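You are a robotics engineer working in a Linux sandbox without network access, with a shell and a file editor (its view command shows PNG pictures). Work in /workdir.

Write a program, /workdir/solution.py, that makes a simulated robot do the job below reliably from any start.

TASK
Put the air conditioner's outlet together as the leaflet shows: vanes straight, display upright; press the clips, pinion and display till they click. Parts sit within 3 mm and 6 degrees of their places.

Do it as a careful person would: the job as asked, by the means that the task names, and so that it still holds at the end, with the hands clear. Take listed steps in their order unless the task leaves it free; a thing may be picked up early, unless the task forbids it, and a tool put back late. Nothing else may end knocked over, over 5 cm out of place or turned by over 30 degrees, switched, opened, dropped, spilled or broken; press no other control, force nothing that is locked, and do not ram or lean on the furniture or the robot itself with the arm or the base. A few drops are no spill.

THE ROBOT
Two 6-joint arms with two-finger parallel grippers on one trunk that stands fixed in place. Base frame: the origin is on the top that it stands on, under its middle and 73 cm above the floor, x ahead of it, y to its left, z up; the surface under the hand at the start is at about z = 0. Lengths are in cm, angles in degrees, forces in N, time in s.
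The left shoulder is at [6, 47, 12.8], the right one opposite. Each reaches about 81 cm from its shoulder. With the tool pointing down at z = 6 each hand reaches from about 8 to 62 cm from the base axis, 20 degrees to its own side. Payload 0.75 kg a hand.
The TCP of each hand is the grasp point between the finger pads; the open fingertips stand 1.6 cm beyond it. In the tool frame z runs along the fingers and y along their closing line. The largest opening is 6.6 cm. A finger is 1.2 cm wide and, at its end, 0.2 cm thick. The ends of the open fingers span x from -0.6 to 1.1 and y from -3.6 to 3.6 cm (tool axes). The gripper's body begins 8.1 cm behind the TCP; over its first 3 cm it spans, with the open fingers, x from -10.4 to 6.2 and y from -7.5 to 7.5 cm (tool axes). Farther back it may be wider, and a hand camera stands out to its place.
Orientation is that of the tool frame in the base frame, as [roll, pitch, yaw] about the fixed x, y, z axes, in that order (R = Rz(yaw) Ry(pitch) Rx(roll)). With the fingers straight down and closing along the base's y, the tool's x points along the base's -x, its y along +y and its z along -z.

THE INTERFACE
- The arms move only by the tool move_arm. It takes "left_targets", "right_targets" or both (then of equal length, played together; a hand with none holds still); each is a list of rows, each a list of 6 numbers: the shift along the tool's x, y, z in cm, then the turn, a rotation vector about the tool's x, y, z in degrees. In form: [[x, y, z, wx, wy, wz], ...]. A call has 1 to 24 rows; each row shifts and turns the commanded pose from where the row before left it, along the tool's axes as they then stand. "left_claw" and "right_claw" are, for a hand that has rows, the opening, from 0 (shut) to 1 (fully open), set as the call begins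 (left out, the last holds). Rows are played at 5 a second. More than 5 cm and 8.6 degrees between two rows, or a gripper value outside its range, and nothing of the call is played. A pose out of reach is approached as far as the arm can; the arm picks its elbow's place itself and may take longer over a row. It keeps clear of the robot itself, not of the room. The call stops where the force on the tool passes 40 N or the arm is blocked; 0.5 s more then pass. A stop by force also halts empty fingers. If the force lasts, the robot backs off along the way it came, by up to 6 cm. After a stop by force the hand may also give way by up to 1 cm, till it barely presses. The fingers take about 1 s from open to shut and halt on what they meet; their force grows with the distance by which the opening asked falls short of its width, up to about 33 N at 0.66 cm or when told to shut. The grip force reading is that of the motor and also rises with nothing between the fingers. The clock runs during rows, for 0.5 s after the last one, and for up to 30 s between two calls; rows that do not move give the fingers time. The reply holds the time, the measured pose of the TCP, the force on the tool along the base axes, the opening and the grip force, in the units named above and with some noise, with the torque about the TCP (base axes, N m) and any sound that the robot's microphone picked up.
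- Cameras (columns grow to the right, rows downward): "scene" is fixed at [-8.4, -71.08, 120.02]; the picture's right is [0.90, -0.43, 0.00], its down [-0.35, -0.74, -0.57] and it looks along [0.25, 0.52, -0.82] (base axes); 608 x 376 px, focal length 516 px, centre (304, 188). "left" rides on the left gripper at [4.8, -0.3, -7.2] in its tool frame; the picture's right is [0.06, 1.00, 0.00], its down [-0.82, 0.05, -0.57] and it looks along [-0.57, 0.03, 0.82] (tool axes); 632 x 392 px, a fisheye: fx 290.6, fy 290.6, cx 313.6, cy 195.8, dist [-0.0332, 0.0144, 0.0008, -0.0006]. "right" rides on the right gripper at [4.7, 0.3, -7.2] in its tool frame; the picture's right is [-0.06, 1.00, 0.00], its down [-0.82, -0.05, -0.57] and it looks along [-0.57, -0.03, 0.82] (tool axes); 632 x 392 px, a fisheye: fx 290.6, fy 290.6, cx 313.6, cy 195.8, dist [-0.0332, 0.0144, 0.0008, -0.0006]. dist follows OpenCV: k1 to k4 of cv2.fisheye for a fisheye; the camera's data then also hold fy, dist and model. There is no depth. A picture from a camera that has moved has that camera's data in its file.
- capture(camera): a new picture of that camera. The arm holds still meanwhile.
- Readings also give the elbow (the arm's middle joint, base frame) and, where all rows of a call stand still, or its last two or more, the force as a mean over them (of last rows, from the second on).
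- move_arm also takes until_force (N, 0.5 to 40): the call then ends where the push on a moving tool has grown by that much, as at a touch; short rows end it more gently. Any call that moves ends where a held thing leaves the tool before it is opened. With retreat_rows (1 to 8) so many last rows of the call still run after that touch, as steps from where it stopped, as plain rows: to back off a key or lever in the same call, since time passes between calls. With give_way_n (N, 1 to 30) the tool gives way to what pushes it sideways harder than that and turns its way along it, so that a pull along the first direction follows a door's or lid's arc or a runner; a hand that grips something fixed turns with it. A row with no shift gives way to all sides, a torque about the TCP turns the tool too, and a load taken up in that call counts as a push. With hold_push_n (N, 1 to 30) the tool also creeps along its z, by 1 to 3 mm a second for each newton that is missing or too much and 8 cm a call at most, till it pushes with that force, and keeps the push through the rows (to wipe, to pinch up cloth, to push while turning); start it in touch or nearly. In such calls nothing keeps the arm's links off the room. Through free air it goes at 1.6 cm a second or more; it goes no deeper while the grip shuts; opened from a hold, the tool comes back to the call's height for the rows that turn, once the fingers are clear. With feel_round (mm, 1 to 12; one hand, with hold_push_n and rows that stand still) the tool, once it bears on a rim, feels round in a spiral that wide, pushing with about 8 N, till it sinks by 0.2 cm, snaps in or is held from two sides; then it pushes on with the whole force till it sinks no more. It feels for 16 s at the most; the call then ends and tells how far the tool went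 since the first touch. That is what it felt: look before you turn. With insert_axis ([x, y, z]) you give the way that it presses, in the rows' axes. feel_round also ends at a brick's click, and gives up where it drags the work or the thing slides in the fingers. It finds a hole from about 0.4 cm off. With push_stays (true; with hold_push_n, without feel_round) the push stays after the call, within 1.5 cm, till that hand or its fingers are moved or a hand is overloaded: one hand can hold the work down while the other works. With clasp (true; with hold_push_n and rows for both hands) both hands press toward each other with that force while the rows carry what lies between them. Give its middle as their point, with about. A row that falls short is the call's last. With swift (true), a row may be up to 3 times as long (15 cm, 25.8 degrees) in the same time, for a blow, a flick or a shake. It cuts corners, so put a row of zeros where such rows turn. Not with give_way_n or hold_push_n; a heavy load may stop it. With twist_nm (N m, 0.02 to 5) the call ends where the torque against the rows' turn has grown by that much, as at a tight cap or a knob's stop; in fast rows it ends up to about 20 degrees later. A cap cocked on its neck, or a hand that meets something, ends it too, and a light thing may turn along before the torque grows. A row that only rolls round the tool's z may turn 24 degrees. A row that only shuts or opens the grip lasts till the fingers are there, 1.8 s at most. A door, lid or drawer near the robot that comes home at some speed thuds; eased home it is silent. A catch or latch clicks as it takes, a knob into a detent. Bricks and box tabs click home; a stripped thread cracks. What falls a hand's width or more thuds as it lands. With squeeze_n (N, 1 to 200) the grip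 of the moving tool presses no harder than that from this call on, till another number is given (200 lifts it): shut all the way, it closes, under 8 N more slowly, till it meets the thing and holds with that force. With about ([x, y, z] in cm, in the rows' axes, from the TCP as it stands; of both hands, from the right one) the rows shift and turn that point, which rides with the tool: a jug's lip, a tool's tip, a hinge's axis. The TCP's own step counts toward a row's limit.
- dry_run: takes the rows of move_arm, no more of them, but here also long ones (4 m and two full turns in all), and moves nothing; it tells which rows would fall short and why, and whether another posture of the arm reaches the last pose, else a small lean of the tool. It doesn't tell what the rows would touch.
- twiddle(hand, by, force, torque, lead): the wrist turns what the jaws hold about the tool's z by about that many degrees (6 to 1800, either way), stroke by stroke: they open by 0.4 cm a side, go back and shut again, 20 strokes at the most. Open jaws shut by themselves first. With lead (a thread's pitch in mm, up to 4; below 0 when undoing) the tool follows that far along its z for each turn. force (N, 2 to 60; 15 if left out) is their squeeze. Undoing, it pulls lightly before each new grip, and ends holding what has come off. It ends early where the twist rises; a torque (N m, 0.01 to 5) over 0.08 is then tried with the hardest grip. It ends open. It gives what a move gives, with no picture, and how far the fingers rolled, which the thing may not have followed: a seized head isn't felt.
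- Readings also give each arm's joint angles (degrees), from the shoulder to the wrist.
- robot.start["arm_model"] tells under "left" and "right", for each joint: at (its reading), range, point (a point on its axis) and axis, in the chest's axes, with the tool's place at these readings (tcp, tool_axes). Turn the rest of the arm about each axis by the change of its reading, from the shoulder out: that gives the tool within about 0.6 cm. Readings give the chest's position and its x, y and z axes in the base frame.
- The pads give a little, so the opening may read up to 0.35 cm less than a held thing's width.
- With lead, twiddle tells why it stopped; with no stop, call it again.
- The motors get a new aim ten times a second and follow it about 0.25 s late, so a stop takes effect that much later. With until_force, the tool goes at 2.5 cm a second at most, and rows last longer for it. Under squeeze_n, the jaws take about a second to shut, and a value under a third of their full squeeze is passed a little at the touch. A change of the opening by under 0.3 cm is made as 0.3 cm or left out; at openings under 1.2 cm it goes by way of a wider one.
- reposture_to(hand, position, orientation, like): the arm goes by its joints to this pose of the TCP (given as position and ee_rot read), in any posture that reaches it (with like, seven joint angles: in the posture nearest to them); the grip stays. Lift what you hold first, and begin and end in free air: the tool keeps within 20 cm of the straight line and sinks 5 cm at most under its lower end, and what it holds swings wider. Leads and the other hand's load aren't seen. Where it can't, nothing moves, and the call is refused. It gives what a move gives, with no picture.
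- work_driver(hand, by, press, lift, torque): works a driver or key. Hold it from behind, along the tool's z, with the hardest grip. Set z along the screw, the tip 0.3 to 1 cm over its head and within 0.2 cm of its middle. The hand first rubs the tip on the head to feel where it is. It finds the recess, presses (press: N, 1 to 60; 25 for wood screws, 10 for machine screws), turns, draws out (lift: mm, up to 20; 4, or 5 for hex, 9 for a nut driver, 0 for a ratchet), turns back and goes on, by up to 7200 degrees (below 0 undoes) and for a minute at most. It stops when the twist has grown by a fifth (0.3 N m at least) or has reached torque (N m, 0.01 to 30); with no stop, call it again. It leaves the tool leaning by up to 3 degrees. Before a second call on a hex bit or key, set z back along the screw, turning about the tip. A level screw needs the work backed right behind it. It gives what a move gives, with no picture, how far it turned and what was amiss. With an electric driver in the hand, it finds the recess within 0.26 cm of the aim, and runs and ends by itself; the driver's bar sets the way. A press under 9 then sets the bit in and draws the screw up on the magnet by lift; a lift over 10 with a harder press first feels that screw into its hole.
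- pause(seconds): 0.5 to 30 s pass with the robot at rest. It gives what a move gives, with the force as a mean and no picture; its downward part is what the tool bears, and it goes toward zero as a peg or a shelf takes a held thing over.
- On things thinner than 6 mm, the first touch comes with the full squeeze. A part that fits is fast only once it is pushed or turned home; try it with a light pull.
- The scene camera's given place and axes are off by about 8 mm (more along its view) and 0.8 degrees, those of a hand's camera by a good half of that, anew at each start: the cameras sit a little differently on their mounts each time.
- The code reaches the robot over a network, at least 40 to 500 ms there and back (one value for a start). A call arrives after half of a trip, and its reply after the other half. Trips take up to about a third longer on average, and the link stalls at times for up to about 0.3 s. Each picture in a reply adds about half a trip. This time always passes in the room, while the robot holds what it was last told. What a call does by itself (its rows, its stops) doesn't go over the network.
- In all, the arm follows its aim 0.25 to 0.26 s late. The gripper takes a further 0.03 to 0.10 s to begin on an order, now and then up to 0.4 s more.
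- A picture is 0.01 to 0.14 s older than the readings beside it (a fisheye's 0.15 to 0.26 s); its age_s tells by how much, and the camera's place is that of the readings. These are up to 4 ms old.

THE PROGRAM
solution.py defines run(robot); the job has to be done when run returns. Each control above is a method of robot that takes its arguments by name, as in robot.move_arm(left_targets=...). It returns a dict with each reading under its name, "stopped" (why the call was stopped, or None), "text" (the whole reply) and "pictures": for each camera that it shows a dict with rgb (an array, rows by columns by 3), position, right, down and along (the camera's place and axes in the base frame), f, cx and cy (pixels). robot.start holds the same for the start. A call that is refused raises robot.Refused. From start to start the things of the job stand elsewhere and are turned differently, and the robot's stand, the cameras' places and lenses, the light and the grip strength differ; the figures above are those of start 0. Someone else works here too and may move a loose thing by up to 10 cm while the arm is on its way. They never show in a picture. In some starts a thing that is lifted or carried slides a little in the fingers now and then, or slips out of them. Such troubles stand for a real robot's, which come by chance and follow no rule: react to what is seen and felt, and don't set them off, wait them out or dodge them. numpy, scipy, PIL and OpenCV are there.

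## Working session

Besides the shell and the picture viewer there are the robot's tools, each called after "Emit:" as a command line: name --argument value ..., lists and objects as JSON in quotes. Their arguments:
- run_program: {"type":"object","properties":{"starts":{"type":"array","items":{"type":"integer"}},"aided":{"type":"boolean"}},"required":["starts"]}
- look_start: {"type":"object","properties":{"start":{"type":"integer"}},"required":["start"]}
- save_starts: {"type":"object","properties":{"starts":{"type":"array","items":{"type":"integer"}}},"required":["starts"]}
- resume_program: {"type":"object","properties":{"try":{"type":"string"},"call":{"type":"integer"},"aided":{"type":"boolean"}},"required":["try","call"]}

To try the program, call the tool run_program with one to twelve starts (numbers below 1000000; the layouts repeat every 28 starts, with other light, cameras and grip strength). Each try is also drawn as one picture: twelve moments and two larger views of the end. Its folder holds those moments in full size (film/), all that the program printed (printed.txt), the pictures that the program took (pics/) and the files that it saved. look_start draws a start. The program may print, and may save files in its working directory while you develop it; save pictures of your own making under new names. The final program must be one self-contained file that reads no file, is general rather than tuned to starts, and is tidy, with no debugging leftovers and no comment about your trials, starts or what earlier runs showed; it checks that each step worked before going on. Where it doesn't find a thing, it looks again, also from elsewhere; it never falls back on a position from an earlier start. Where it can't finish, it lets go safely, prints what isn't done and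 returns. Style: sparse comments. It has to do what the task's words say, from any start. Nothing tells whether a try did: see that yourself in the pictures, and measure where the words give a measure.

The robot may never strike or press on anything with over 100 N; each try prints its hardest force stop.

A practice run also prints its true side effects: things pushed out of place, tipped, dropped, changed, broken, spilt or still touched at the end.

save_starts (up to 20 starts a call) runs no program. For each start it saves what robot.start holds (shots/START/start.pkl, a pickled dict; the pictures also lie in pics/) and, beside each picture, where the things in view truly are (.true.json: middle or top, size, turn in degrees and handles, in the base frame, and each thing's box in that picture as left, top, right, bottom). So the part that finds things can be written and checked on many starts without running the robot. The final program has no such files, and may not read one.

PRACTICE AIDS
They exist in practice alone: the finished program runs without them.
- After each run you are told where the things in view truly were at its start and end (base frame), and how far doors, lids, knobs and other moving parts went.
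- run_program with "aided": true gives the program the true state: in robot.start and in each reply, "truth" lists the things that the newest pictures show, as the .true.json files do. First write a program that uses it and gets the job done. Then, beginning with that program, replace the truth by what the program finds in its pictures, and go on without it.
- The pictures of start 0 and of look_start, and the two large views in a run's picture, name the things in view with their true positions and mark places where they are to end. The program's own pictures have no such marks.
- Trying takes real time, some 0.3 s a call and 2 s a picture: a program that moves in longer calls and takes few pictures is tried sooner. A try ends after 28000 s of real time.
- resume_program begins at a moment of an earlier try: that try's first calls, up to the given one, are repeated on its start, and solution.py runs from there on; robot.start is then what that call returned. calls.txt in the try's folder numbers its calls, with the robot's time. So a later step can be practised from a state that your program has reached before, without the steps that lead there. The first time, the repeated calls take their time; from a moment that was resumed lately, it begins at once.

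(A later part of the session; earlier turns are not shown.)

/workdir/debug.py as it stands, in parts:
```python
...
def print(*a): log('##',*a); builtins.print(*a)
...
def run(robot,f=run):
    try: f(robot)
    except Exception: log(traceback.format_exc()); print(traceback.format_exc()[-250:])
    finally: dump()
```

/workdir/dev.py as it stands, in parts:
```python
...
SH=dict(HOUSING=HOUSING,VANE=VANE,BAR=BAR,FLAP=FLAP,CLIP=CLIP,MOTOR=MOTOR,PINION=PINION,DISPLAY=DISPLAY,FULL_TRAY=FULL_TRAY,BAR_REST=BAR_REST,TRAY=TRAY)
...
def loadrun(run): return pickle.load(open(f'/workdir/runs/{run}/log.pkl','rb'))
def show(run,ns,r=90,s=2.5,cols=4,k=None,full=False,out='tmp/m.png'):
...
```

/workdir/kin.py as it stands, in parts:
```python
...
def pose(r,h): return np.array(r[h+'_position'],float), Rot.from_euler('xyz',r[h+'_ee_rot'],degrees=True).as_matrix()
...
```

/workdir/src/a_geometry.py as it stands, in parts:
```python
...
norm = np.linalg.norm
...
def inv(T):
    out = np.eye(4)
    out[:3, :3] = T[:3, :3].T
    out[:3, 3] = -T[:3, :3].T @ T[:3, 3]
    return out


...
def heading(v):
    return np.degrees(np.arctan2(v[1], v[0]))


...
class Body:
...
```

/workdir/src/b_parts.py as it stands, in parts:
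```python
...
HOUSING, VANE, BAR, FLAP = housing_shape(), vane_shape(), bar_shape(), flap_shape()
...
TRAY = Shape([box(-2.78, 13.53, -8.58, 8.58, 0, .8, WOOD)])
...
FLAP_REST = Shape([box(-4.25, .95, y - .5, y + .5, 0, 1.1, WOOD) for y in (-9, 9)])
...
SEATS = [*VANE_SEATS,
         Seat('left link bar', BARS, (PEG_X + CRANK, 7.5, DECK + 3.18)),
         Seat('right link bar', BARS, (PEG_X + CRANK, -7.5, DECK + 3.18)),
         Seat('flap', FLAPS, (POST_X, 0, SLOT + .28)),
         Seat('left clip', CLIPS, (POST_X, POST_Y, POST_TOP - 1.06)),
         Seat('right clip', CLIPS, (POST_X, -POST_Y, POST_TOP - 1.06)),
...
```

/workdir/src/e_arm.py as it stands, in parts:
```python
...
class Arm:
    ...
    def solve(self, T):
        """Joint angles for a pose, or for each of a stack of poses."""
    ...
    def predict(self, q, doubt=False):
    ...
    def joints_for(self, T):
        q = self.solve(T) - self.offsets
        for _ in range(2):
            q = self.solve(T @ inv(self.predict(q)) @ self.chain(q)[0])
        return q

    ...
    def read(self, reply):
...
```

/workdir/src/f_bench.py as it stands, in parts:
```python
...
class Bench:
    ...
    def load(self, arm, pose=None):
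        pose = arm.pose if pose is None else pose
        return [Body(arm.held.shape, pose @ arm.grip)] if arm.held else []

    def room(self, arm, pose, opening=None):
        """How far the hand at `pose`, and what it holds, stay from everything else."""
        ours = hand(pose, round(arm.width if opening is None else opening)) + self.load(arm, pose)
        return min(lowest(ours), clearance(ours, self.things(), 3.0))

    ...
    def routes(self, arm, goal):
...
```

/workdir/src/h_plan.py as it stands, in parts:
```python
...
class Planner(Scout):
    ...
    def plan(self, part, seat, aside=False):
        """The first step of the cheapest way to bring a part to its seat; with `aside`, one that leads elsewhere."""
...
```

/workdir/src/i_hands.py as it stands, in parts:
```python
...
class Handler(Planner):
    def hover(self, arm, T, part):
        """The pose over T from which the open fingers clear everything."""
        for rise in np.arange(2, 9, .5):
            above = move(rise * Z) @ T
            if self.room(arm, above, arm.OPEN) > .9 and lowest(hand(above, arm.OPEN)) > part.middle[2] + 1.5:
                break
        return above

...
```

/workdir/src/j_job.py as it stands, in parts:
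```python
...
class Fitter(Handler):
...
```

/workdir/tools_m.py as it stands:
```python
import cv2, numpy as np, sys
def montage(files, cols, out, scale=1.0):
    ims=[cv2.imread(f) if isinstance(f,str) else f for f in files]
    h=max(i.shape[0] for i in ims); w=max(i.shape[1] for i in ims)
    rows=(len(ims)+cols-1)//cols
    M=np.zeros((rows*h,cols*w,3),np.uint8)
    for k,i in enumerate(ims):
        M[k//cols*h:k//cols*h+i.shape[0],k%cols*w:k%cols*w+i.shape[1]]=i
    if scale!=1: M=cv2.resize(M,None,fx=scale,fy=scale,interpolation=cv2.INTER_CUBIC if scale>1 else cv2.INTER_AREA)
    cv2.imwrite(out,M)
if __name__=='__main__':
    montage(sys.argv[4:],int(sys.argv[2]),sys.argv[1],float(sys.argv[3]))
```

```bash
cd /workdir && export OMP_NUM_THREADS=1 OPENBLAS_NUM_THREADS=1; cat >> dev.py <<'EOF'
class Fake:
    def __init__(s,st): s.start=pickle.load(open(f'/workdir/shots/{st%28}/start.pkl','rb'))
    def dry_run(s,**k): return dict(text='')
def bench(run,n=None):
    """The state of a run at its picture n (or at its end)."""
    d=loadrun(run); b=Fitter(Fake(int(run.split('start')[1]))); b.housing=Body(HOUSING,d['H']); b.leaflet.pose=d['leaflet']
    for p,T in zip(b.parts,[T for _,T in d['parts']] if n is None else d['views'][n]['parts']): p.pose=T
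    b.fixtures+=[Body(SH.get(k,FLAP_REST),T) for k,T in d['fixtures'][3:]]; b.tray=next((f for f in b.fixtures if f.shape is TRAY),None)
    for a in b.arms:
        a.tints=[d['tints'][a.side]]
        l=[l for l in d['views'][:None if n is None else n+1] if l['side']==a.side][-1]; a.q=a.solve(l['tool']); a.pose=a.predict(a.q); a.width=l['width']; a.mount=inv(l['tool'])@l['pose']
    return b,d
EOF
cat > tmp/q.py <<'EOF'
exec(open('dev.py').read())
b,d=bench('020_start0',201); part=b.parts[14]; s=b.plan(part,SEATS[14]); arm=s.arm
print(b.leaflet.pose[:3,3],heading(b.leaflet.pose[:3,0]))
G=b.hover(arm,part.pose@s.grasp,part); print(G,b.room(arm,G),b.room(arm,arm.pose),arm.joints_for(G))
ends = [(T[:3, 3], b.room(arm, T)) for T in (arm.pose, G)]
for path in b.routes(arm,G):
    m=[]
    for q in path:
        T=arm.predict(q); m.append(b.room(arm,T)-min([2.5] + [room - .15 + .4 * norm(T[:2, 3] - p[:2]) for p, room in ends]))
    i=np.argmin(m); print(len(path),i,round(m[i],2),arm.predict(path[i])[:3,3],min(q[4] for q in path))
EOF
python3 tmp/q.py; grep -v "  cmd " runs/020_start21/log.txt | awk '/^PLAN left clip/{f=1} f' | grep -v -E "steer step|> rise" | cut -c1-190 | awk '/> seek/{s=1; print} /^PLAN|^##/{s=0} !s' | head -70; python3 -c "
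exec(open('dev.py').read()); show('020_start0',[197,198,199,200,201,208,209,210],r=110,k=-1,s=1.7)"
```

```text
[48.3  -6.21  0.  ] 1.0
[[ -0.32   0.94  -0.12  54.61]
 [  0.88   0.34   0.32 -31.97]
 [  0.34  -0.    -0.94   4.15]
 [  0.     0.     0.     1.  ]] 1.3231038391231351 2.615044545893058 [ 9.6  38.42 70.44 20.29 75.86 73.73]
12 8 -5.15 [ 49.88 -26.85   4.67] 67.40217943699658
15 9 -4.65 [ 49.92 -26.84   7.03] 66.95537624210583
19 11 -3.87 [ 51.87 -28.82  11.04] 70.29462833174998
23 13 -2.97 [ 51.84 -28.82  14.54] 70.1294538762401
18 14 -0.28 [ 53.23 -32.4    7.11] 66.95537624210583
23 19 -0.07 [ 54.61 -31.97   8.31] 70.29462833174998
27 23 -0.18 [ 54.61 -31.97   8.63] 70.1294538762401
25 2 -0.4 [ 27.19 -18.17   7.29] 61.275135509731065
30 26 -0.07 [ 54.61 -31.97   8.31] 69.0278897117867
34 30 -0.18 [ 54.61 -31.97   8.63] 70.1294538762401
PLAN left clip t429 c211 right from [ 12.5 -27.2   0.6] lean (-5, 0) w 2.70 -> [ 35.3 -26.2   0.6] lean (-5, 0) slop 0 up 90 
[65 r c213 H 0.76 d[-0.27 -0.21  0.14]]
     check CLIP 0.00 sup 0.00 shown 1.00 [ 0.16  0.18  0.01 -0.03  0.01 -1.61] [ 12.66 -26.99   0.57]
     check CLIP 0.12 sup 0.40 shown 0.37 [-0.05  0.05  0.    0.12  0.07 -8.75] [  7.61 -20.17   0.6 ]
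   > inspect
[66 r c215 H 0.92 d[ 0.56 -0.36  0.04]]
     check CLIP 0.00 sup 0.02 shown 1.00 [ 0.03 -0.06 -0.    0.    0.    1.56] [ 12.54 -27.24   0.56]
     check CLIP 0.74 sup 0.96 shown 1.00 [-0.07 -0.12 -0.07  0.01 -0.13 -6.94] [  7.63 -18.98   0.53]
     check CLIP 0.32 sup 0.67 shown 1.00 [-0.01  0.04 -0.04  0.07 -0.19 -0.07] [  7.62 -18.94   0.49]
PLAN left clip t445 c215 right from [  7.6 -19.    0.5] lean (-5, 0) w 2.70 -> [ 35.3 -26.2   0.6] lean (-5, 0) slop 0 up 90 
[67 r c217 H 0.77 d[ 0.44 -0.52 -0.08]]
     check CLIP 0.82 sup 0.91 shown 1.00 [ 0.04 -0.03 -0.04 -0.1   0.09 -0.  ] [  7.68 -19.01   0.49]
     fingers 4.50 -> 4.48 f 0 moved [-0.7 -0.3 -1.7]
     fingers 0.00 -> 2.58 f 33 moved [-0.2 -0.2 -0.2]
[68 r c232 H 0.79 d[ 0.46 -0.16  0.19]]
     grip 0.85 [-0.02 -0.   -0.08 -0.5  -1.39  0.25] w 2.58
   > set_down
[69 r c234 H 0.80 d[ 0.15 -0.99 -0.26]]
     grip 0.72 [ 0.01  0.01 -0.02 -0.11 -1.16 -0.34] w 2.58
   > let_go
     fingers 3.68 -> 3.69 f 0 moved [-0.6  0.2 -0.2]
     fingers 6.60 -> 6.57 f 0 moved [0.2 0.5 0.8]
[70 r c246 H 0.84 d[ 1.55 -0.66  0.61]]
     check CLIP 0.83 sup 0.95 shown 1.00 [ 0.12 -0.01 -0.05 -0.01 -0.09  0.06] [ 35.94 -26.8    0.55]
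PLAN left clip t505 c246 right from [ 35.9 -26.8   0.6] lean (-30, 0) w 2.70 -> [11.9 23.8  0. ] lean (50, 0) slop 10 up 0 
[71 r c249]
     check CLIP 0.94 sup 1.00 shown 1.00 [ 0.01  0.09 -0.05 -0.02 -0.01 -0.22] [ 35.95 -26.71   0.5 ]
     fingers 4.50 -> 4.48 f 0 moved [-0.2 -0.5 -1.5]
     fingers 0.00 -> 2.58 f 32 moved [ 0.2 -0.9 -0.1]
[72 r c266]
     grip 0.96 [-0.08  0.   -0.04  0.51 -1.38  0.18] w 2.58
   > set_down
## the right arm has no free way
## the right arm has no free way
   > let_go
     fingers 3.68 -> 3.69 f 0 moved [ 0.9 -0.3  1.9]
     fingers 6.60 -> 6.57 f 0 moved [0.3 0.1 1.2]
PLAN right clip t555 c269 right from [ 36.1 -26.7   2.7] lean (59, 0) w 2.70 -> [ 23.9 -17.2   2.7] lean (-30, 0) slop 0 up 0 SEAT
[73 r c272 H 0.64 d[-0.13 -0.56 -0.47]]
     check CLIP 0.03 sup 0.22 shown 1.00 [ -0.3    0.58   0.2   -0.37   0.25 -22.33] [ 35.56 -26.24   2.93]
   > inspect
[74 r c274 H 0.88 d[ 0.17 -0.71  0.11]]
     check CLIP 0.44 sup 0.64 shown 1.00 [ 0.   -0.34 -0.02  0.35  0.17  0.46] [ 36.06 -26.99   2.71]
     check CLIP 0.88 sup 0.98 shown 1.00 [ 0.35  0.04 -0.05 -0.61 -0.03 22.92] [ 36.09 -26.71   0.55]
     check CLIP 0.31 sup 0.63 shown 1.00 [ 0.01  0.01 -0.05 -0.17  0.17  0.57] [ 36.09 -26.69   0.51]
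PLAN right clip t579 c274 right from [ 36.1 -26.7   0.6] lean (49, 0) w 2.70 -> [ 36.1 -26.9   0. ] lean (-35, 0) slop 5 up 0 
[75 r c276 H 0.71 d[ 0.23  0.23 -0.28]]
     check CLIP 0.48 sup 0.99 shown 1.00 [-0.12  0.15  0.    0.59  0.18 -0.71] [ 35.97 -26.56   0.55]
     check CLIP 0.10 sup 0.34 shown 1.00 [-0.08  0.06 -0.07  0.03  0.1  -1.61] [ 34.13 -25.63   1.28]
   > inspect
[76 r c278 H 0.86 d[ 0.26 -0.62  0.16]]
     check CLIP 0.85 sup 0.98 shown 1.00 [ 0.02  0.03 -0.06 -0.25  0.07  0.21] [ 36.11 -26.68   0.5 ]
PLAN right clip t599 c278 right from [ 36.1 -26.7   0.5] lean (49, 0) w 2.70 -> [ 36.1 -26.9   0. ] lean (-35, 0) slop 5 up 0 
[77 r c280 H 0.70 d[ 0.58  0.48 -0.36]]
     check CLIP 0.47 sup 0.95 shown 1.00 [-0.13  0.12  0.05  0.6   0.06 -0.91] [ 35.98 -26.56   0.55]
   > inspect
[78 r c282 H 0.86 d[ 0.51 -0.37  0.17]]
     check CLIP 0.86 sup 0.98 shown 1.00 [ 0.    0.   -0.05 -0.18  0.07  0.1 ] [ 36.11 -26.67   0.45]
PLAN right clip t619 c282 right from [ 36.1 -26.7   0.4] lean (44, 1) w 2.70 -> [ 36.1 -26.9   0. ] lean (-35, 0) slop 10 up 0 
[79 r c284 H 0.65 d[ 0.71  0.25 -0.42]]
     check CLIP 0.58 sup 0.96 shown 1.00 [-0.15  0.1   0.09  0.69  0.09 -0.99] [ 35.96 -26.58   0.54]
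     check CLIP 0.59 sup 0.96 shown 1.00 [  0.05  -0.27  -0.06   0.38   0.3  -11.88] [ 35.95 -26.57   0.54]
     check CLIP 0.30 sup 0.59 shown 1.00 [ 0.    0.   -0.    0.21  0.06 -0.69] [ 35.95 -26.57   0.53]
     fingers 4.50 -> 4.48 f 0 moved [-0.9  0.  -0. ]
     fingers 0.00 -> 2.58 f 33 moved [ 0.3 -0.  -0.3]
[80 r c297 H 0.66 d[ 0.64  0.13 -0.1 ]]
     grip 0.80 [-0.11 -0.01  0.05 -0.03 -1.3  -0.18] w 2.58
   > set_down
[81 r c300 H 0.80 d[ 0.29 -0.67  0.32]]
     grip 0.94 [-0.02 -0.01  0.07 -0.07  1.68 -0.01] w 2.58
```

View /workdir/tmp/m.png

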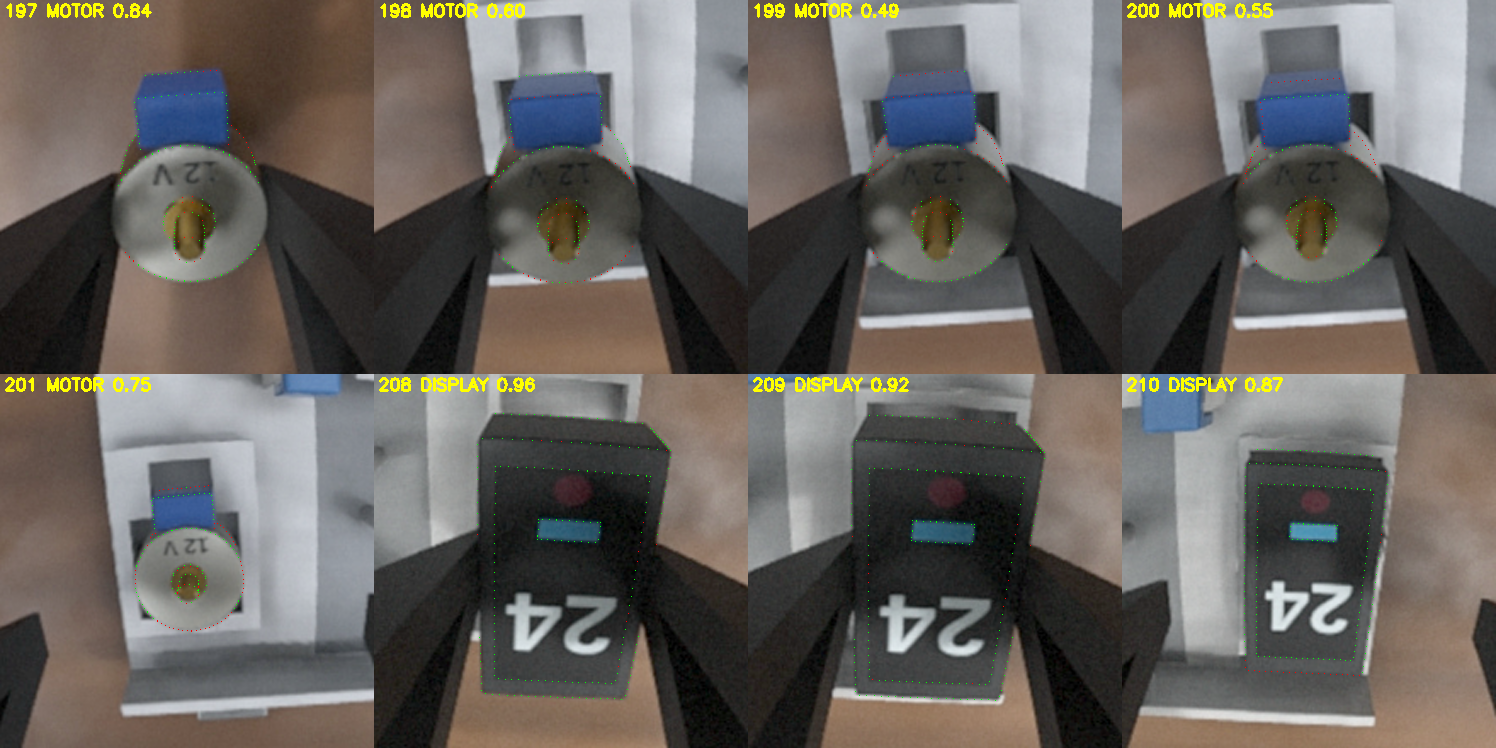

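```bash
cd /workdir && ls && wc -l src/*.py && cat src/a_geometry.py src/b_parts.py
```

```text
build.py
debug.py
dev.py
kin.py
lib0.py
pics
runs
shots
solution.py
src
src_v1
start0
tmp
tools_m.py
  257 src/a_geometry.py
  172 src/b_parts.py
  209 src/c_vision.py
  182 src/d_find.py
  245 src/e_arm.py
  209 src/f_bench.py
  139 src/g_scout.py
  120 src/h_plan.py
  132 src/i_hands.py
   63 src/j_job.py
 1728 total
from collections import namedtuple
from contextlib import suppress
from functools import cached_property, lru_cache
from itertools import product

import cv2
import numpy as np
from scipy.linalg import block_diag
from scipy.spatial import ConvexHull
from scipy.spatial.transform import Rotation

X, Y, Z = np.eye(3)
norm = np.linalg.norm


# ---------------------------------------------------------------- poses (4 x 4, cm, degrees)

def move(x, y=None, z=None):
    T = np.eye(4)
    T[:3, 3] = x if y is None else (x, y, z)
    return T


def turn(axis, degrees, about=(0, 0, 0)):
    T = np.eye(4)
    T[:3, :3] = Rotation.from_rotvec(np.asarray(axis, float) * degrees, degrees=True).as_matrix()
    T[:3, 3] = about - T[:3, :3] @ about
    return T


def inv(T):
    out = np.eye(4)
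    out[:3, :3] = T[:3, :3].T
    out[:3, 3] = -T[:3, :3].T @ T[:3, 3]
    return out


def apply(T, points):
    return np.asarray(points, float) @ T[:3, :3].T + T[:3, 3]


def rotvec(R):
    return Rotation.from_matrix(R[:3, :3]).as_rotvec(degrees=True)


def nudge(v, about):
    """The motion that shifts the point `about` by v[:3] and turns round it by v[3:]."""
    return move(v[:3]) @ turn(v[3:], 1, np.asarray(about, float))


def nudges(v, about):
    out = np.tile(np.eye(4), (len(v), 1, 1))
    out[:, :3, :3] = Rotation.from_rotvec(v[:, 3:], degrees=True).as_matrix()
    out[:, :3, 3] = v[:, :3] + about - (out[:, :3, :3] @ np.asarray(about)[..., None])[..., 0]
    return out


def swivel(a, b):
    """The least turn that takes direction a to direction b."""
    axis = np.cross(a, b)
    return turn(unit(axis if norm(axis) > 1e-6 else np.cross(a, (.6, .8, 0) if abs(a[2]) > .1 else Z)), angle(a, b))


def gap(A, B, about=None):
    """The six numbers v for which nudge(v, about) @ A is B."""
    about = A[:3, 3] if about is None else about
    D = B @ inv(A)
    return np.r_[apply(D, about) - about, rotvec(D)]


def dot(a, b):
    return sum(a[..., i] * b[..., i] for i in range(a.shape[-1]))


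def unit(v):
    v = np.asarray(v, float)
    return v / (norm(v, axis=-1, keepdims=True) + 1e-12)


def wrap(degrees, period=360):
    return (degrees + period / 2) % period - period / 2


def heading(v):
    return np.degrees(np.arctan2(v[1], v[0]))


def angle(a, b):
    return np.degrees(np.arccos(np.clip(unit(a) @ unit(b), -1, 1)))


# ---------------------------------------------------------------- shapes made of convex solids

class Solid:
    """The convex hull of two matching rings of corners."""

    def __init__(self, ring0, ring1, colour, round_=False):
        a, b = np.asarray(ring0, float), np.asarray(ring1, float)
        n = len(a)
        self.corners = np.vstack([a, b])
        self.centre = (self.corners.min(0) + self.corners.max(0)) / 2
        self.radius = norm(self.corners - self.centre, axis=1).max()
        self.colour, self.round = np.asarray(colour, float), round_
        a2, b2 = np.roll(a, -1, 0), np.roll(b, -1, 0)
        normals = unit(np.vstack([np.cross(b2 - a, b - a2), np.cross(a, a2).sum(0), np.cross(b, b2).sum(0)]))
        anchors = np.vstack([(a + a2 + b + b2) / 4, a.mean(0), b.mean(0)])
        normals *= np.sign(((anchors - self.corners.mean(0)) * normals).sum(1))[:, None]
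        self.normals, self.offsets = normals, (normals * anchors).sum(1)
        self.edges = []
        for i in range(n):
            self.edges += [(a[i], a2[i], i, n, False), (b[i], b2[i], i, n + 1, False)]
            bend = angle(normals[i], normals[(i - 1) % n])
            self.edges.append((a[i], b[i], i, (i - 1) % n, round_ and bend < 50))

    def moved(self, T):
        return Solid(*np.split(apply(T, self.corners), 2), self.colour, self.round)

    def distance(self, points):
        return (self.normals @ points.T - self.offsets[:, None]).max(0)


def prism(outline, lo, hi, colour, axis=2, round_=False):
    outline = np.asarray(outline, float)
    return Solid(np.insert(outline, axis, lo, 1), np.insert(outline, axis, hi, 1), colour, round_)


def box(x0, x1, y0, y1, z0, z1, colour):
    return prism([(x0, y0), (x1, y0), (x1, y1), (x0, y1)], z0, z1, colour)


def rod(u, v, r0, lo, hi, colour, r1=None, axis=2, sides=16):
    t = np.arange(sides) * 2 * np.pi / sides
    ring = np.c_[np.cos(t), np.sin(t)] * (1 + 1.6 / sides ** 2)
    r1 = r0 if r1 is None else r1
    return Solid(np.insert((u, v) + r0 * ring, axis, lo, 1), np.insert((u, v) + r1 * ring, axis, hi, 1), colour, True)


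class Shape:
    def __init__(self, solids, spacing=0.12, counts=None):
        self.solids = solids
        self.corners = np.vstack([s.corners for s in solids])
        self.lo, self.hi = self.corners.min(0), self.corners.max(0)
        self.centre, self.radius = (self.lo + self.hi) / 2, norm(self.hi - self.lo) / 2
        self.centres = np.array([s.centre for s in solids])
        self.radii = np.array([s.radius for s in solids])
        edges = [(a, b, s.normals[i], s.normals[j], soft) for s in solids for a, b, i, j, soft in s.edges]
        a, b, n1, n2, soft = (np.array(column) for column in zip(*edges))
        length = norm(b - a, axis=1)
        if counts is None:
            counts = np.maximum(1, np.round(np.minimum(length, 2 + (length - 2) / 3) / spacing)).astype(int)
        self.counts = counts
        e = np.repeat(np.arange(len(a)), counts)
        t = np.concatenate([(np.arange(c) + .5) / c for c in counts])
        self.points = a[e] + t[:, None] * (b - a)[e]
        self.tangents, self.n1, self.n2, self.soft = unit(b - a)[e], n1[e], n2[e], soft[e]
        self.outer = self.distance(self.points) > -.01

    def distance(self, points):
        return np.min([s.distance(points) for s in self.solids], axis=0)

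    @cached_property
    def skin(self):
        """Points spread over the surface, with their normals, their colours and the area each stands for."""
        rng, found = np.random.default_rng(0), []
        hulls = [ConvexHull(s.corners) for s in self.solids]
        shares = np.array([h.area for h in hulls]) ** .7
        for solid, hull, share in zip(self.solids, hulls, shares / shares.sum()):
            facets, n = hull.points[hull.simplices], int(900 * share) + 1
            areas = norm(np.cross(facets[:, 1] - facets[:, 0], facets[:, 2] - facets[:, 0]), axis=1)
            i = np.searchsorted(areas.cumsum() / areas.sum(), (np.arange(n) + .5) / n)
            points = (rng.dirichlet((1, 1, 1), n)[..., None] * facets[i]).sum(1)
            found.append(np.c_[points, hull.equations[i, :3], np.tile([*solid.colour, hull.area / n], (n, 1))])
        found = rng.permutation(np.vstack(found))
        found = found[self.distance(found[:, :3] + .005 * found[:, 3:6]) > 0]
        return found[:, :3], found[:, 3:6], found[:, 6:9], found[:, 9]

    @cached_property
    def stances(self):
        """The poses in which it can lie on a table, and how likely each is."""
        volumes = [ConvexHull(s.corners).volume for s in self.solids]
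        middle = np.average([s.corners.mean(0) for s in self.solids], 0, volumes)
        planes = ConvexHull(self.corners).equations
        poses, odds = [], []
        for plane in np.unique(planes.round(5), axis=0):
            height = -plane[:3] @ middle - plane[3]
            if (planes @ [*(middle + height * plane[:3]), 1]).max() < 1e-3:
                poses.append(move(0, 0, height) @ swivel(plane[:3], -Z) @ move(-middle))
                odds.append(ConvexHull(apply(poses[-1], self.corners)[self.corners @ plane[:3] + plane[3] > -.02, :2]).volume)
        return np.array(poses), np.sqrt(odds) / np.sqrt(odds).sum()


class Body:
    def __init__(self, shape, pose):
        self.shape, self.pose = shape, pose

    @property
    def middle(self):
        return apply(self.pose, self.shape.centre)

    def distance(self, points, reach=3.0):
        """Signed distance of points from the body, capped at `reach`."""
        local = apply(inv(self.pose), points)
        out = np.full(len(local), reach)
        near = np.flatnonzero(((local > self.shape.lo - reach) & (local < self.shape.hi + reach)).all(1))
        if len(near):
            out[near] = np.minimum(reach, self.shape.distance(local[near]))
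        return out


def clearance(ours, theirs, reach=2.0):
    """The least distance between two sets of bodies, capped at `reach`."""
    least = reach
    for a in ours:
        for b in theirs:
            if norm(a.middle - b.middle) < a.shape.radius + b.shape.radius + reach:
                for one, other in ((a, b), (b, a)):
                    least = min(least, one.distance(apply(other.pose, other.shape.points[::2]), reach).min())
    return least


def lowest(bodies):
    return min(apply(b.pose, b.shape.corners)[:, 2].min() for b in bodies)


def cast(origin, rays, bodies):
    """For each ray: how far it gets, the index of the body hit (-1: the table) and the colour seen."""
    depth = np.where(rays[:, 2] < -1e-3, -origin[2] / np.minimum(rays[:, 2], -1e-3), 1e3)
    which = np.full(len(rays), -1)
    colour = np.tile(TABLE, (len(rays), 1))
    for k, body in enumerate(bodies):
        shape, back = body.shape, inv(body.pose)
        o, d = apply(back, origin), rays @ back[:3, :3].T
        c = shape.centre - o
        near = np.flatnonzero(c @ c - np.maximum(d @ c, 0) ** 2 < shape.radius ** 2)
        if not len(near):
            continue
        c = shape.centres - o
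        close = c @ d[near].T > np.sqrt(np.maximum(dot(c, c) - shape.radii ** 2, 0))[:, None]
        close[dot(c, c) < shape.radii ** 2] = True
        for j in np.flatnonzero(close.any(1)):
            solid, i = shape.solids[j], near[close[j]]
            slope = solid.normals @ d[i].T + 1e-12
            t = (solid.offsets - solid.normals @ o)[:, None] / slope
            entry = np.where(slope < 0, t, -1e9)
            first = entry.max(0)
            hit = (first < np.where(slope > 0, t, 1e9).min(0)) & (first > 0) & (first < depth[i])
            i = i[hit]
            depth[i], which[i] = first[hit], k
            colour[i] = shaded(solid.colour, solid.normals @ body.pose[2, :3])[entry[:, hit].argmax(0)]
    return depth, which, colour


def shaded(colour, up):
    return colour * (.55 + .45 * np.maximum(up, -.4))[..., None]


TABLE = np.array([105., 78, 60])


# ---------------------------------------------------------------- the parts
# Housing axes: x toward its tall wall, y toward the display, z up. Each part's axes are parallel to
# these when it is in its place.

WHITE, FLOOR, GREY, BLACK = (200, 200, 200), (130, 132, 136), (130, 132, 136), (43, 40, 36)
BLUE, WOOD, CREAM, BRASS = (76, 113, 163), (185, 150, 98), (202, 190, 161), (143, 110, 54)
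DECK = .8
PEG_X, PEG_TOP = 1.38, 2.49
PEG_Y = [12.75, 9.25, 5.75, 2.25, -2.25, -5.75, -9.25, -12.75]
POST_X, POST_Y, POST_TOP = -3.22, 15.1, 3.8
SLOT, RIM = 2.6, 1.59
CRANK = 3.0
MOTOR_AT, DISPLAY_AT = (2.58, -18.06), (1.78, 18.06)


def housing_shape():
    s = [box(-6.42, 6.42, -20.2, 20.2, 0, DECK, WHITE), box(-6.03, 6.02, -14.3, 14.3, DECK, DECK + .01, FLOOR),
         box(6.02, 6.42, -20.2, 20.2, DECK, 2.89, WHITE), box(-6.42, -6.03, -14.38, 14.38, DECK, 2.76, WHITE)]
    s += [rod(PEG_X, y, .215, DECK, PEG_TOP, WHITE, sides=10) for y in PEG_Y]
    for side in (-1, 1):
        y0, y1 = side * POST_Y - .58, side * POST_Y + .58
        s += [box(POST_X - .99, POST_X + .99, y0, y1, DECK, SLOT, WHITE),
              box(POST_X - .99, POST_X - .41, y0, y1, SLOT, POST_TOP, WHITE),
              box(POST_X + .41, POST_X + .99, y0, y1, SLOT, POST_TOP, WHITE),
              box(6.42, 8.35, side * 17 - 1.2, side * 17 + 1.2, 0, .5, (170, 170, 176))]
    (x, y), (u, v) = DISPLAY_AT, MOTOR_AT
    rims = [(x - 3.19, x - 2.85, y - 1.97, y + 1.97), (x + 2.85, x + 3.19, y - 1.97, y + 1.97),
            (x - 2.85, x + 2.85, y - 1.97, y - 1.63), (x - 2.85, x + 2.85, y + 1.63, y + 1.97),
            (u - 3.41, u - 2.9, v - 1.96, v + 1.96), (u + 1.45, u + 1.96, v - 1.96, v + 1.96),
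            (u - 2.9, u + 1.45, v - 1.96, v - 1.45), (u - 2.9, u + 1.45, v + 1.45, v + 1.96),
            (u - 2.9, u - 1.45, v - 1.45, v - .8), (u - 2.9, u - 1.45, v + .8, v + 1.45)]
    return Shape(s + [box(*rim, DECK, RIM, WHITE) for rim in rims])


def vane_shape():
    blade = [(-1.38, 2.25), (1.77, 2.25), (1.77, 5.15), (1.43, 5.48), (-1.04, 4.87), (-1.38, 4.53)]
    return Shape([rod(0, 0, .64, 0, 2.07, BLACK), rod(0, 0, .64, 2.07, 2.56, BLACK, .13),
                  prism(blade, -.118, .118, BLACK, axis=1), box(.3, 3.77, -.118, .118, 0, 2.98, BLACK),
                  rod(CRANK, 0, .49, 2.98, 3.18, BLACK, sides=12), rod(CRANK, 0, .205, 3.18, 4.12, BLACK, sides=8),
                  rod(CRANK, 0, .205, 4.12, 4.36, BLACK, .05, sides=8)])


def bar_shape():
    ends = [-6.2] + [(i - 1.5) * 3.5 + k * .33 for i in range(4) for k in (-1, 1)] + [6.2]
    s = [box(-.65, -.33, -6.2, 6.2, 0, .4, GREY), box(.33, .65, -6.2, 6.2, 0, .4, GREY)]
    s += [box(-.33, .33, a, b, 0, .4, GREY) for a, b in zip(ends[::2], ends[1::2])]
    return Shape(s + [box(-.45, .45, -.64, .64, .4, 2.4, GREY)])


def flap_shape():
    section = [(-3.69, -.24), (-3.69, -.15), (-2.4, .4), (-.8, .66), (.2, .5), (.8, .08), (.8, -.2), (-1, -.35)]
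    return Shape([prism(section, -14.13, 14.13, WHITE, axis=1, round_=True),
                  rod(0, 0, .28, -16, -14.1, WHITE, axis=1, sides=12), rod(0, 0, .28, 14.1, 16, WHITE, axis=1, sides=12)])


def clip_shape():
    return Shape([box(-1.35, 1.35, -.6, .6, 1.06, 1.5, BLUE), box(-1.35, -1.07, -.6, .6, 0, 1.06, BLUE),
                  box(1.07, 1.35, -.6, .6, 0, 1.06, BLUE)], .07)


def motor_shape():
    return Shape([rod(0, 0, 1.4, 0, 1.89, (71, 48, 30), sides=24), rod(0, 0, 1.4, 1.89, 1.9, (152, 147, 132), sides=24),
                  box(-2.21, -1.1, -.75, .75, 0, 1.67, (42, 64, 116)), rod(0, 0, .45, 1.9, 2.1, BRASS),
                  rod(0, 0, .25, 2.1, 2.9, BRASS, sides=12)])


def pinion_shape():
    return Shape([rod(0, 0, .65, 0, .86, CREAM), rod(0, 0, 1.08, .86, 1.7, CREAM, sides=24)])


def display_shape():
    return Shape([box(-2.8, 2.8, -1.6, 1.6, 0, 2.2, (46, 46, 46)), box(-2.32, 2.32, -1.3, 1.3, 2.2, 2.21, (34, 34, 36)),
                  box(-1.39, -1.0, -.54, .54, 2.21, 2.22, (95, 166, 194))])


@lru_cache(40)
def fingers_shape(opening):
    """Both fingers in tool axes; only their straight front part is matched with pictures."""
    def ring(side, x0, x1, y0, y1, z):
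        return [(x, side * (opening / 2 + y), z) for x, y in ((x0, y0), (x1, y0), (x1, y1), (x0, y1))]

    s = []
    for side in (-1, 1):
        rings = [ring(side, -.19, .81, 0, .15, TIP), ring(side, -1.83, 1.72, .45, 2.21, -3),
                 ring(side, -2.8, 2.7, .6, 2.7, -4.8), ring(side, -2.4, 2.3, .6, 2.7, -8.1)]
        s += [Solid(a, b, (34, 34, 34)) for a, b in zip(rings, rings[1:])]
    shape = Shape(s, .06)
    shape.outer &= shape.points[:, 2] > -2.2
    return shape


TIP = 1.62
PAD = np.array([.31, 0, TIP])
HOUSING, VANE, BAR, FLAP = housing_shape(), vane_shape(), bar_shape(), flap_shape()
CLIP, MOTOR, PINION, DISPLAY = clip_shape(), motor_shape(), pinion_shape(), display_shape()
TRAY = Shape([box(-2.78, 13.53, -8.58, 8.58, 0, .8, WOOD)])
TRAY_PEGS = [move(8.8 * row, 4.2 * (i - 1.5), .8) for row in (0, 1) for i in range(4)]
FULL_TRAY = Shape(TRAY.solids + [s.moved(T) for T in TRAY_PEGS for s in VANE.solids[:4]], .3)
BAR_REST = Shape([box(-4.5, 4.5, -4, -3, 0, 1.2, WOOD), box(-4.5, 4.5, 3, 4, 0, 1.2, WOOD), box(-.7, .7, -3, 3, 0, .45, WOOD)])
FLAP_REST = Shape([box(-4.25, .95, y - .5, y + .5, 0, 1.1, WOOD) for y in (-9, 9)])
LEAFLET = Shape([prism([(0, 0), (12, 27.5), (13, 0)], -20.7, 20.7, (230, 222, 210), axis=1),
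                 box(13, 25, -20.7, 20.7, 0, .2, WHITE)], .7)
PALM = Shape([box(-2.4, 2.4, -7.5, 7.5, -11.1, -8.1, BLACK), box(-10.4, 6.2, -3.5, 3.5, -14, -8.1, BLACK),
              box(3.8, 6, -1.5, 1.5, -8.1, -7, BLACK), box(-5, 5, -5, 5, -23, -11.1, BLACK)], .7)
POLE = Shape([rod(0, 0, 4.6, 0, 4.5, BLACK), rod(0, 0, 2.4, 4.5, 60, BLACK)], .7)
ARM_BASE = Shape([rod(0, 0, 10.2, 0, 1, BLACK), rod(0, 0, 6.6, 1, 9.5, BLACK), rod(0, 0, 4.8, 9.5, 18, BLACK)], .7)


PITCHES = np.arange(-180, 180, 5)
Grasps = namedtuple('Grasps', 'poses widths costs fitting')


class Kind:
    """A sort of part: how it is first found lying, which turns leave it alike, and where it can be pinched.

    A pinch is a point, a closing axis, a width and a cost. The first `fitting` of them serve to put it in its place,
    which guides it over the last `entry` cm. It may be let go on the table `slop` degrees off its stance.
    """

    def __init__(self, name, shape, usual, twins, pinches, entry, fitting=1, prop=0, slop=15, clicks=False):
        self.name, self.shape, self.twins, self.pinches = name, shape, [np.eye(4), *twins], pinches
        self.usual = np.array(usual), np.ones(len(usual)) / len(usual)
        self.entry, self.fitting, self.prop, self.slop, self.clicks = entry, fitting, prop, slop, clicks

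    @cached_property
    def grasps(self):
        """Poses of the tool on the part, for each pinch from all round its closing axis."""
        found = []
        for (i, (point, axis, width, cost)), sign, shallow in product(enumerate(self.pinches), (1, -1), (0, .3, .6)):
            down = -Z if abs(axis[2]) < .5 else X
            fingers = fingers_shape(round(width + .15, 2))
            probes = fingers.points[fingers.points[:, 2] > -3][::5]
            for pitch in PITCHES:
                G = np.eye(4)
                G[:3, :3] = turn(axis, pitch)[:3, :3] @ np.c_[np.cross(sign * axis, down), sign * axis, down]
                G[:3, 3] = point - G[:3, :3] @ (PAD + (shallow - .5) * Z)
                free = self.shape.distance(apply(G, probes)).min() > -.03
                found.append((G, width, cost + 5 * shallow if free else np.inf, i < self.fitting and abs(pitch) <= 30))
        return Grasps(*map(np.array, zip(*found)))


UPRIGHT, HALF_TURN = [np.eye(4)], [turn(Z, 180)]
VANES = Kind('vane', VANE, UPRIGHT, [], [((.1, 0, 3.8), Y, .24, 0), ((.2, 0, 4), X, 3.15, 3)], 1.69, slop=0)
BARS = Kind('link bar', BAR, UPRIGHT * 2 + [turn(Y, 96)], HALF_TURN,
            [((0, 0, 1.45), X, .9, 0), ((0, 0, 1.45), Y, 1.28, 1)], 1.18, fitting=2, prop=8, slop=25)
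FLAPS = Kind('flap', FLAP, UPRIGHT, [], [((-1.445, y, -.15), X, 4.49, abs(y) / 3) for y in (0, -3, 3)], 1.2, fitting=3, prop=3)
CLIPS = Kind('clip', CLIP, [turn(X, 90)], HALF_TURN, [((0, 0, .95), X, 2.7, 0), ((0, 0, 1.2), Y, 1.2, 2)], 1.06, clicks=True)
MOTORS = Kind('motor', MOTOR, UPRIGHT, [], [((0, 0, 1.55), apply(turn(Z, a), Y), 2.8, abs(a) / 20) for a in (0, -30, 30)]
              + [((-.4, 0, 1.2), X, 3.61, 3)], .79, fitting=3)
PINIONS = Kind('pinion', PINION, UPRIGHT, [turn(Z, a) for a in range(30, 360, 30)],
               [((0, 0, 1.25), apply(turn(Z, a), Y), 2.16, 0) for a in range(0, 180, 30)], .8, fitting=6, clicks=True)
DISPLAYS = Kind('display', DISPLAY, UPRIGHT, [], [((0, 0, 1.6), Y, 3.2, 0), ((0, 0, 1.6), X, 5.6, 3)], .79, clicks=True)

Seat = namedtuple('Seat', 'name kind at')
VANE_SEATS = [Seat('vane %d' % (i + 1), VANES, (PEG_X, y, DECK)) for i, y in enumerate(PEG_Y)]
SEATS = [*VANE_SEATS,
         Seat('left link bar', BARS, (PEG_X + CRANK, 7.5, DECK + 3.18)),
         Seat('right link bar', BARS, (PEG_X + CRANK, -7.5, DECK + 3.18)),
         Seat('flap', FLAPS, (POST_X, 0, SLOT + .28)),
         Seat('left clip', CLIPS, (POST_X, POST_Y, POST_TOP - 1.06)),
         Seat('right clip', CLIPS, (POST_X, -POST_Y, POST_TOP - 1.06)),
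         Seat('motor', MOTORS, (*MOTOR_AT, DECK)),
         Seat('pinion', PINIONS, (*MOTOR_AT, DECK + 2.1)),
         Seat('display', DISPLAYS, (*DISPLAY_AT, DECK))]


class Part(Body):
    def __init__(self, kind):
        super().__init__(kind.shape, None)
        self.kind, self.seat, self.handled, self.fallen = kind, None, False, False
```

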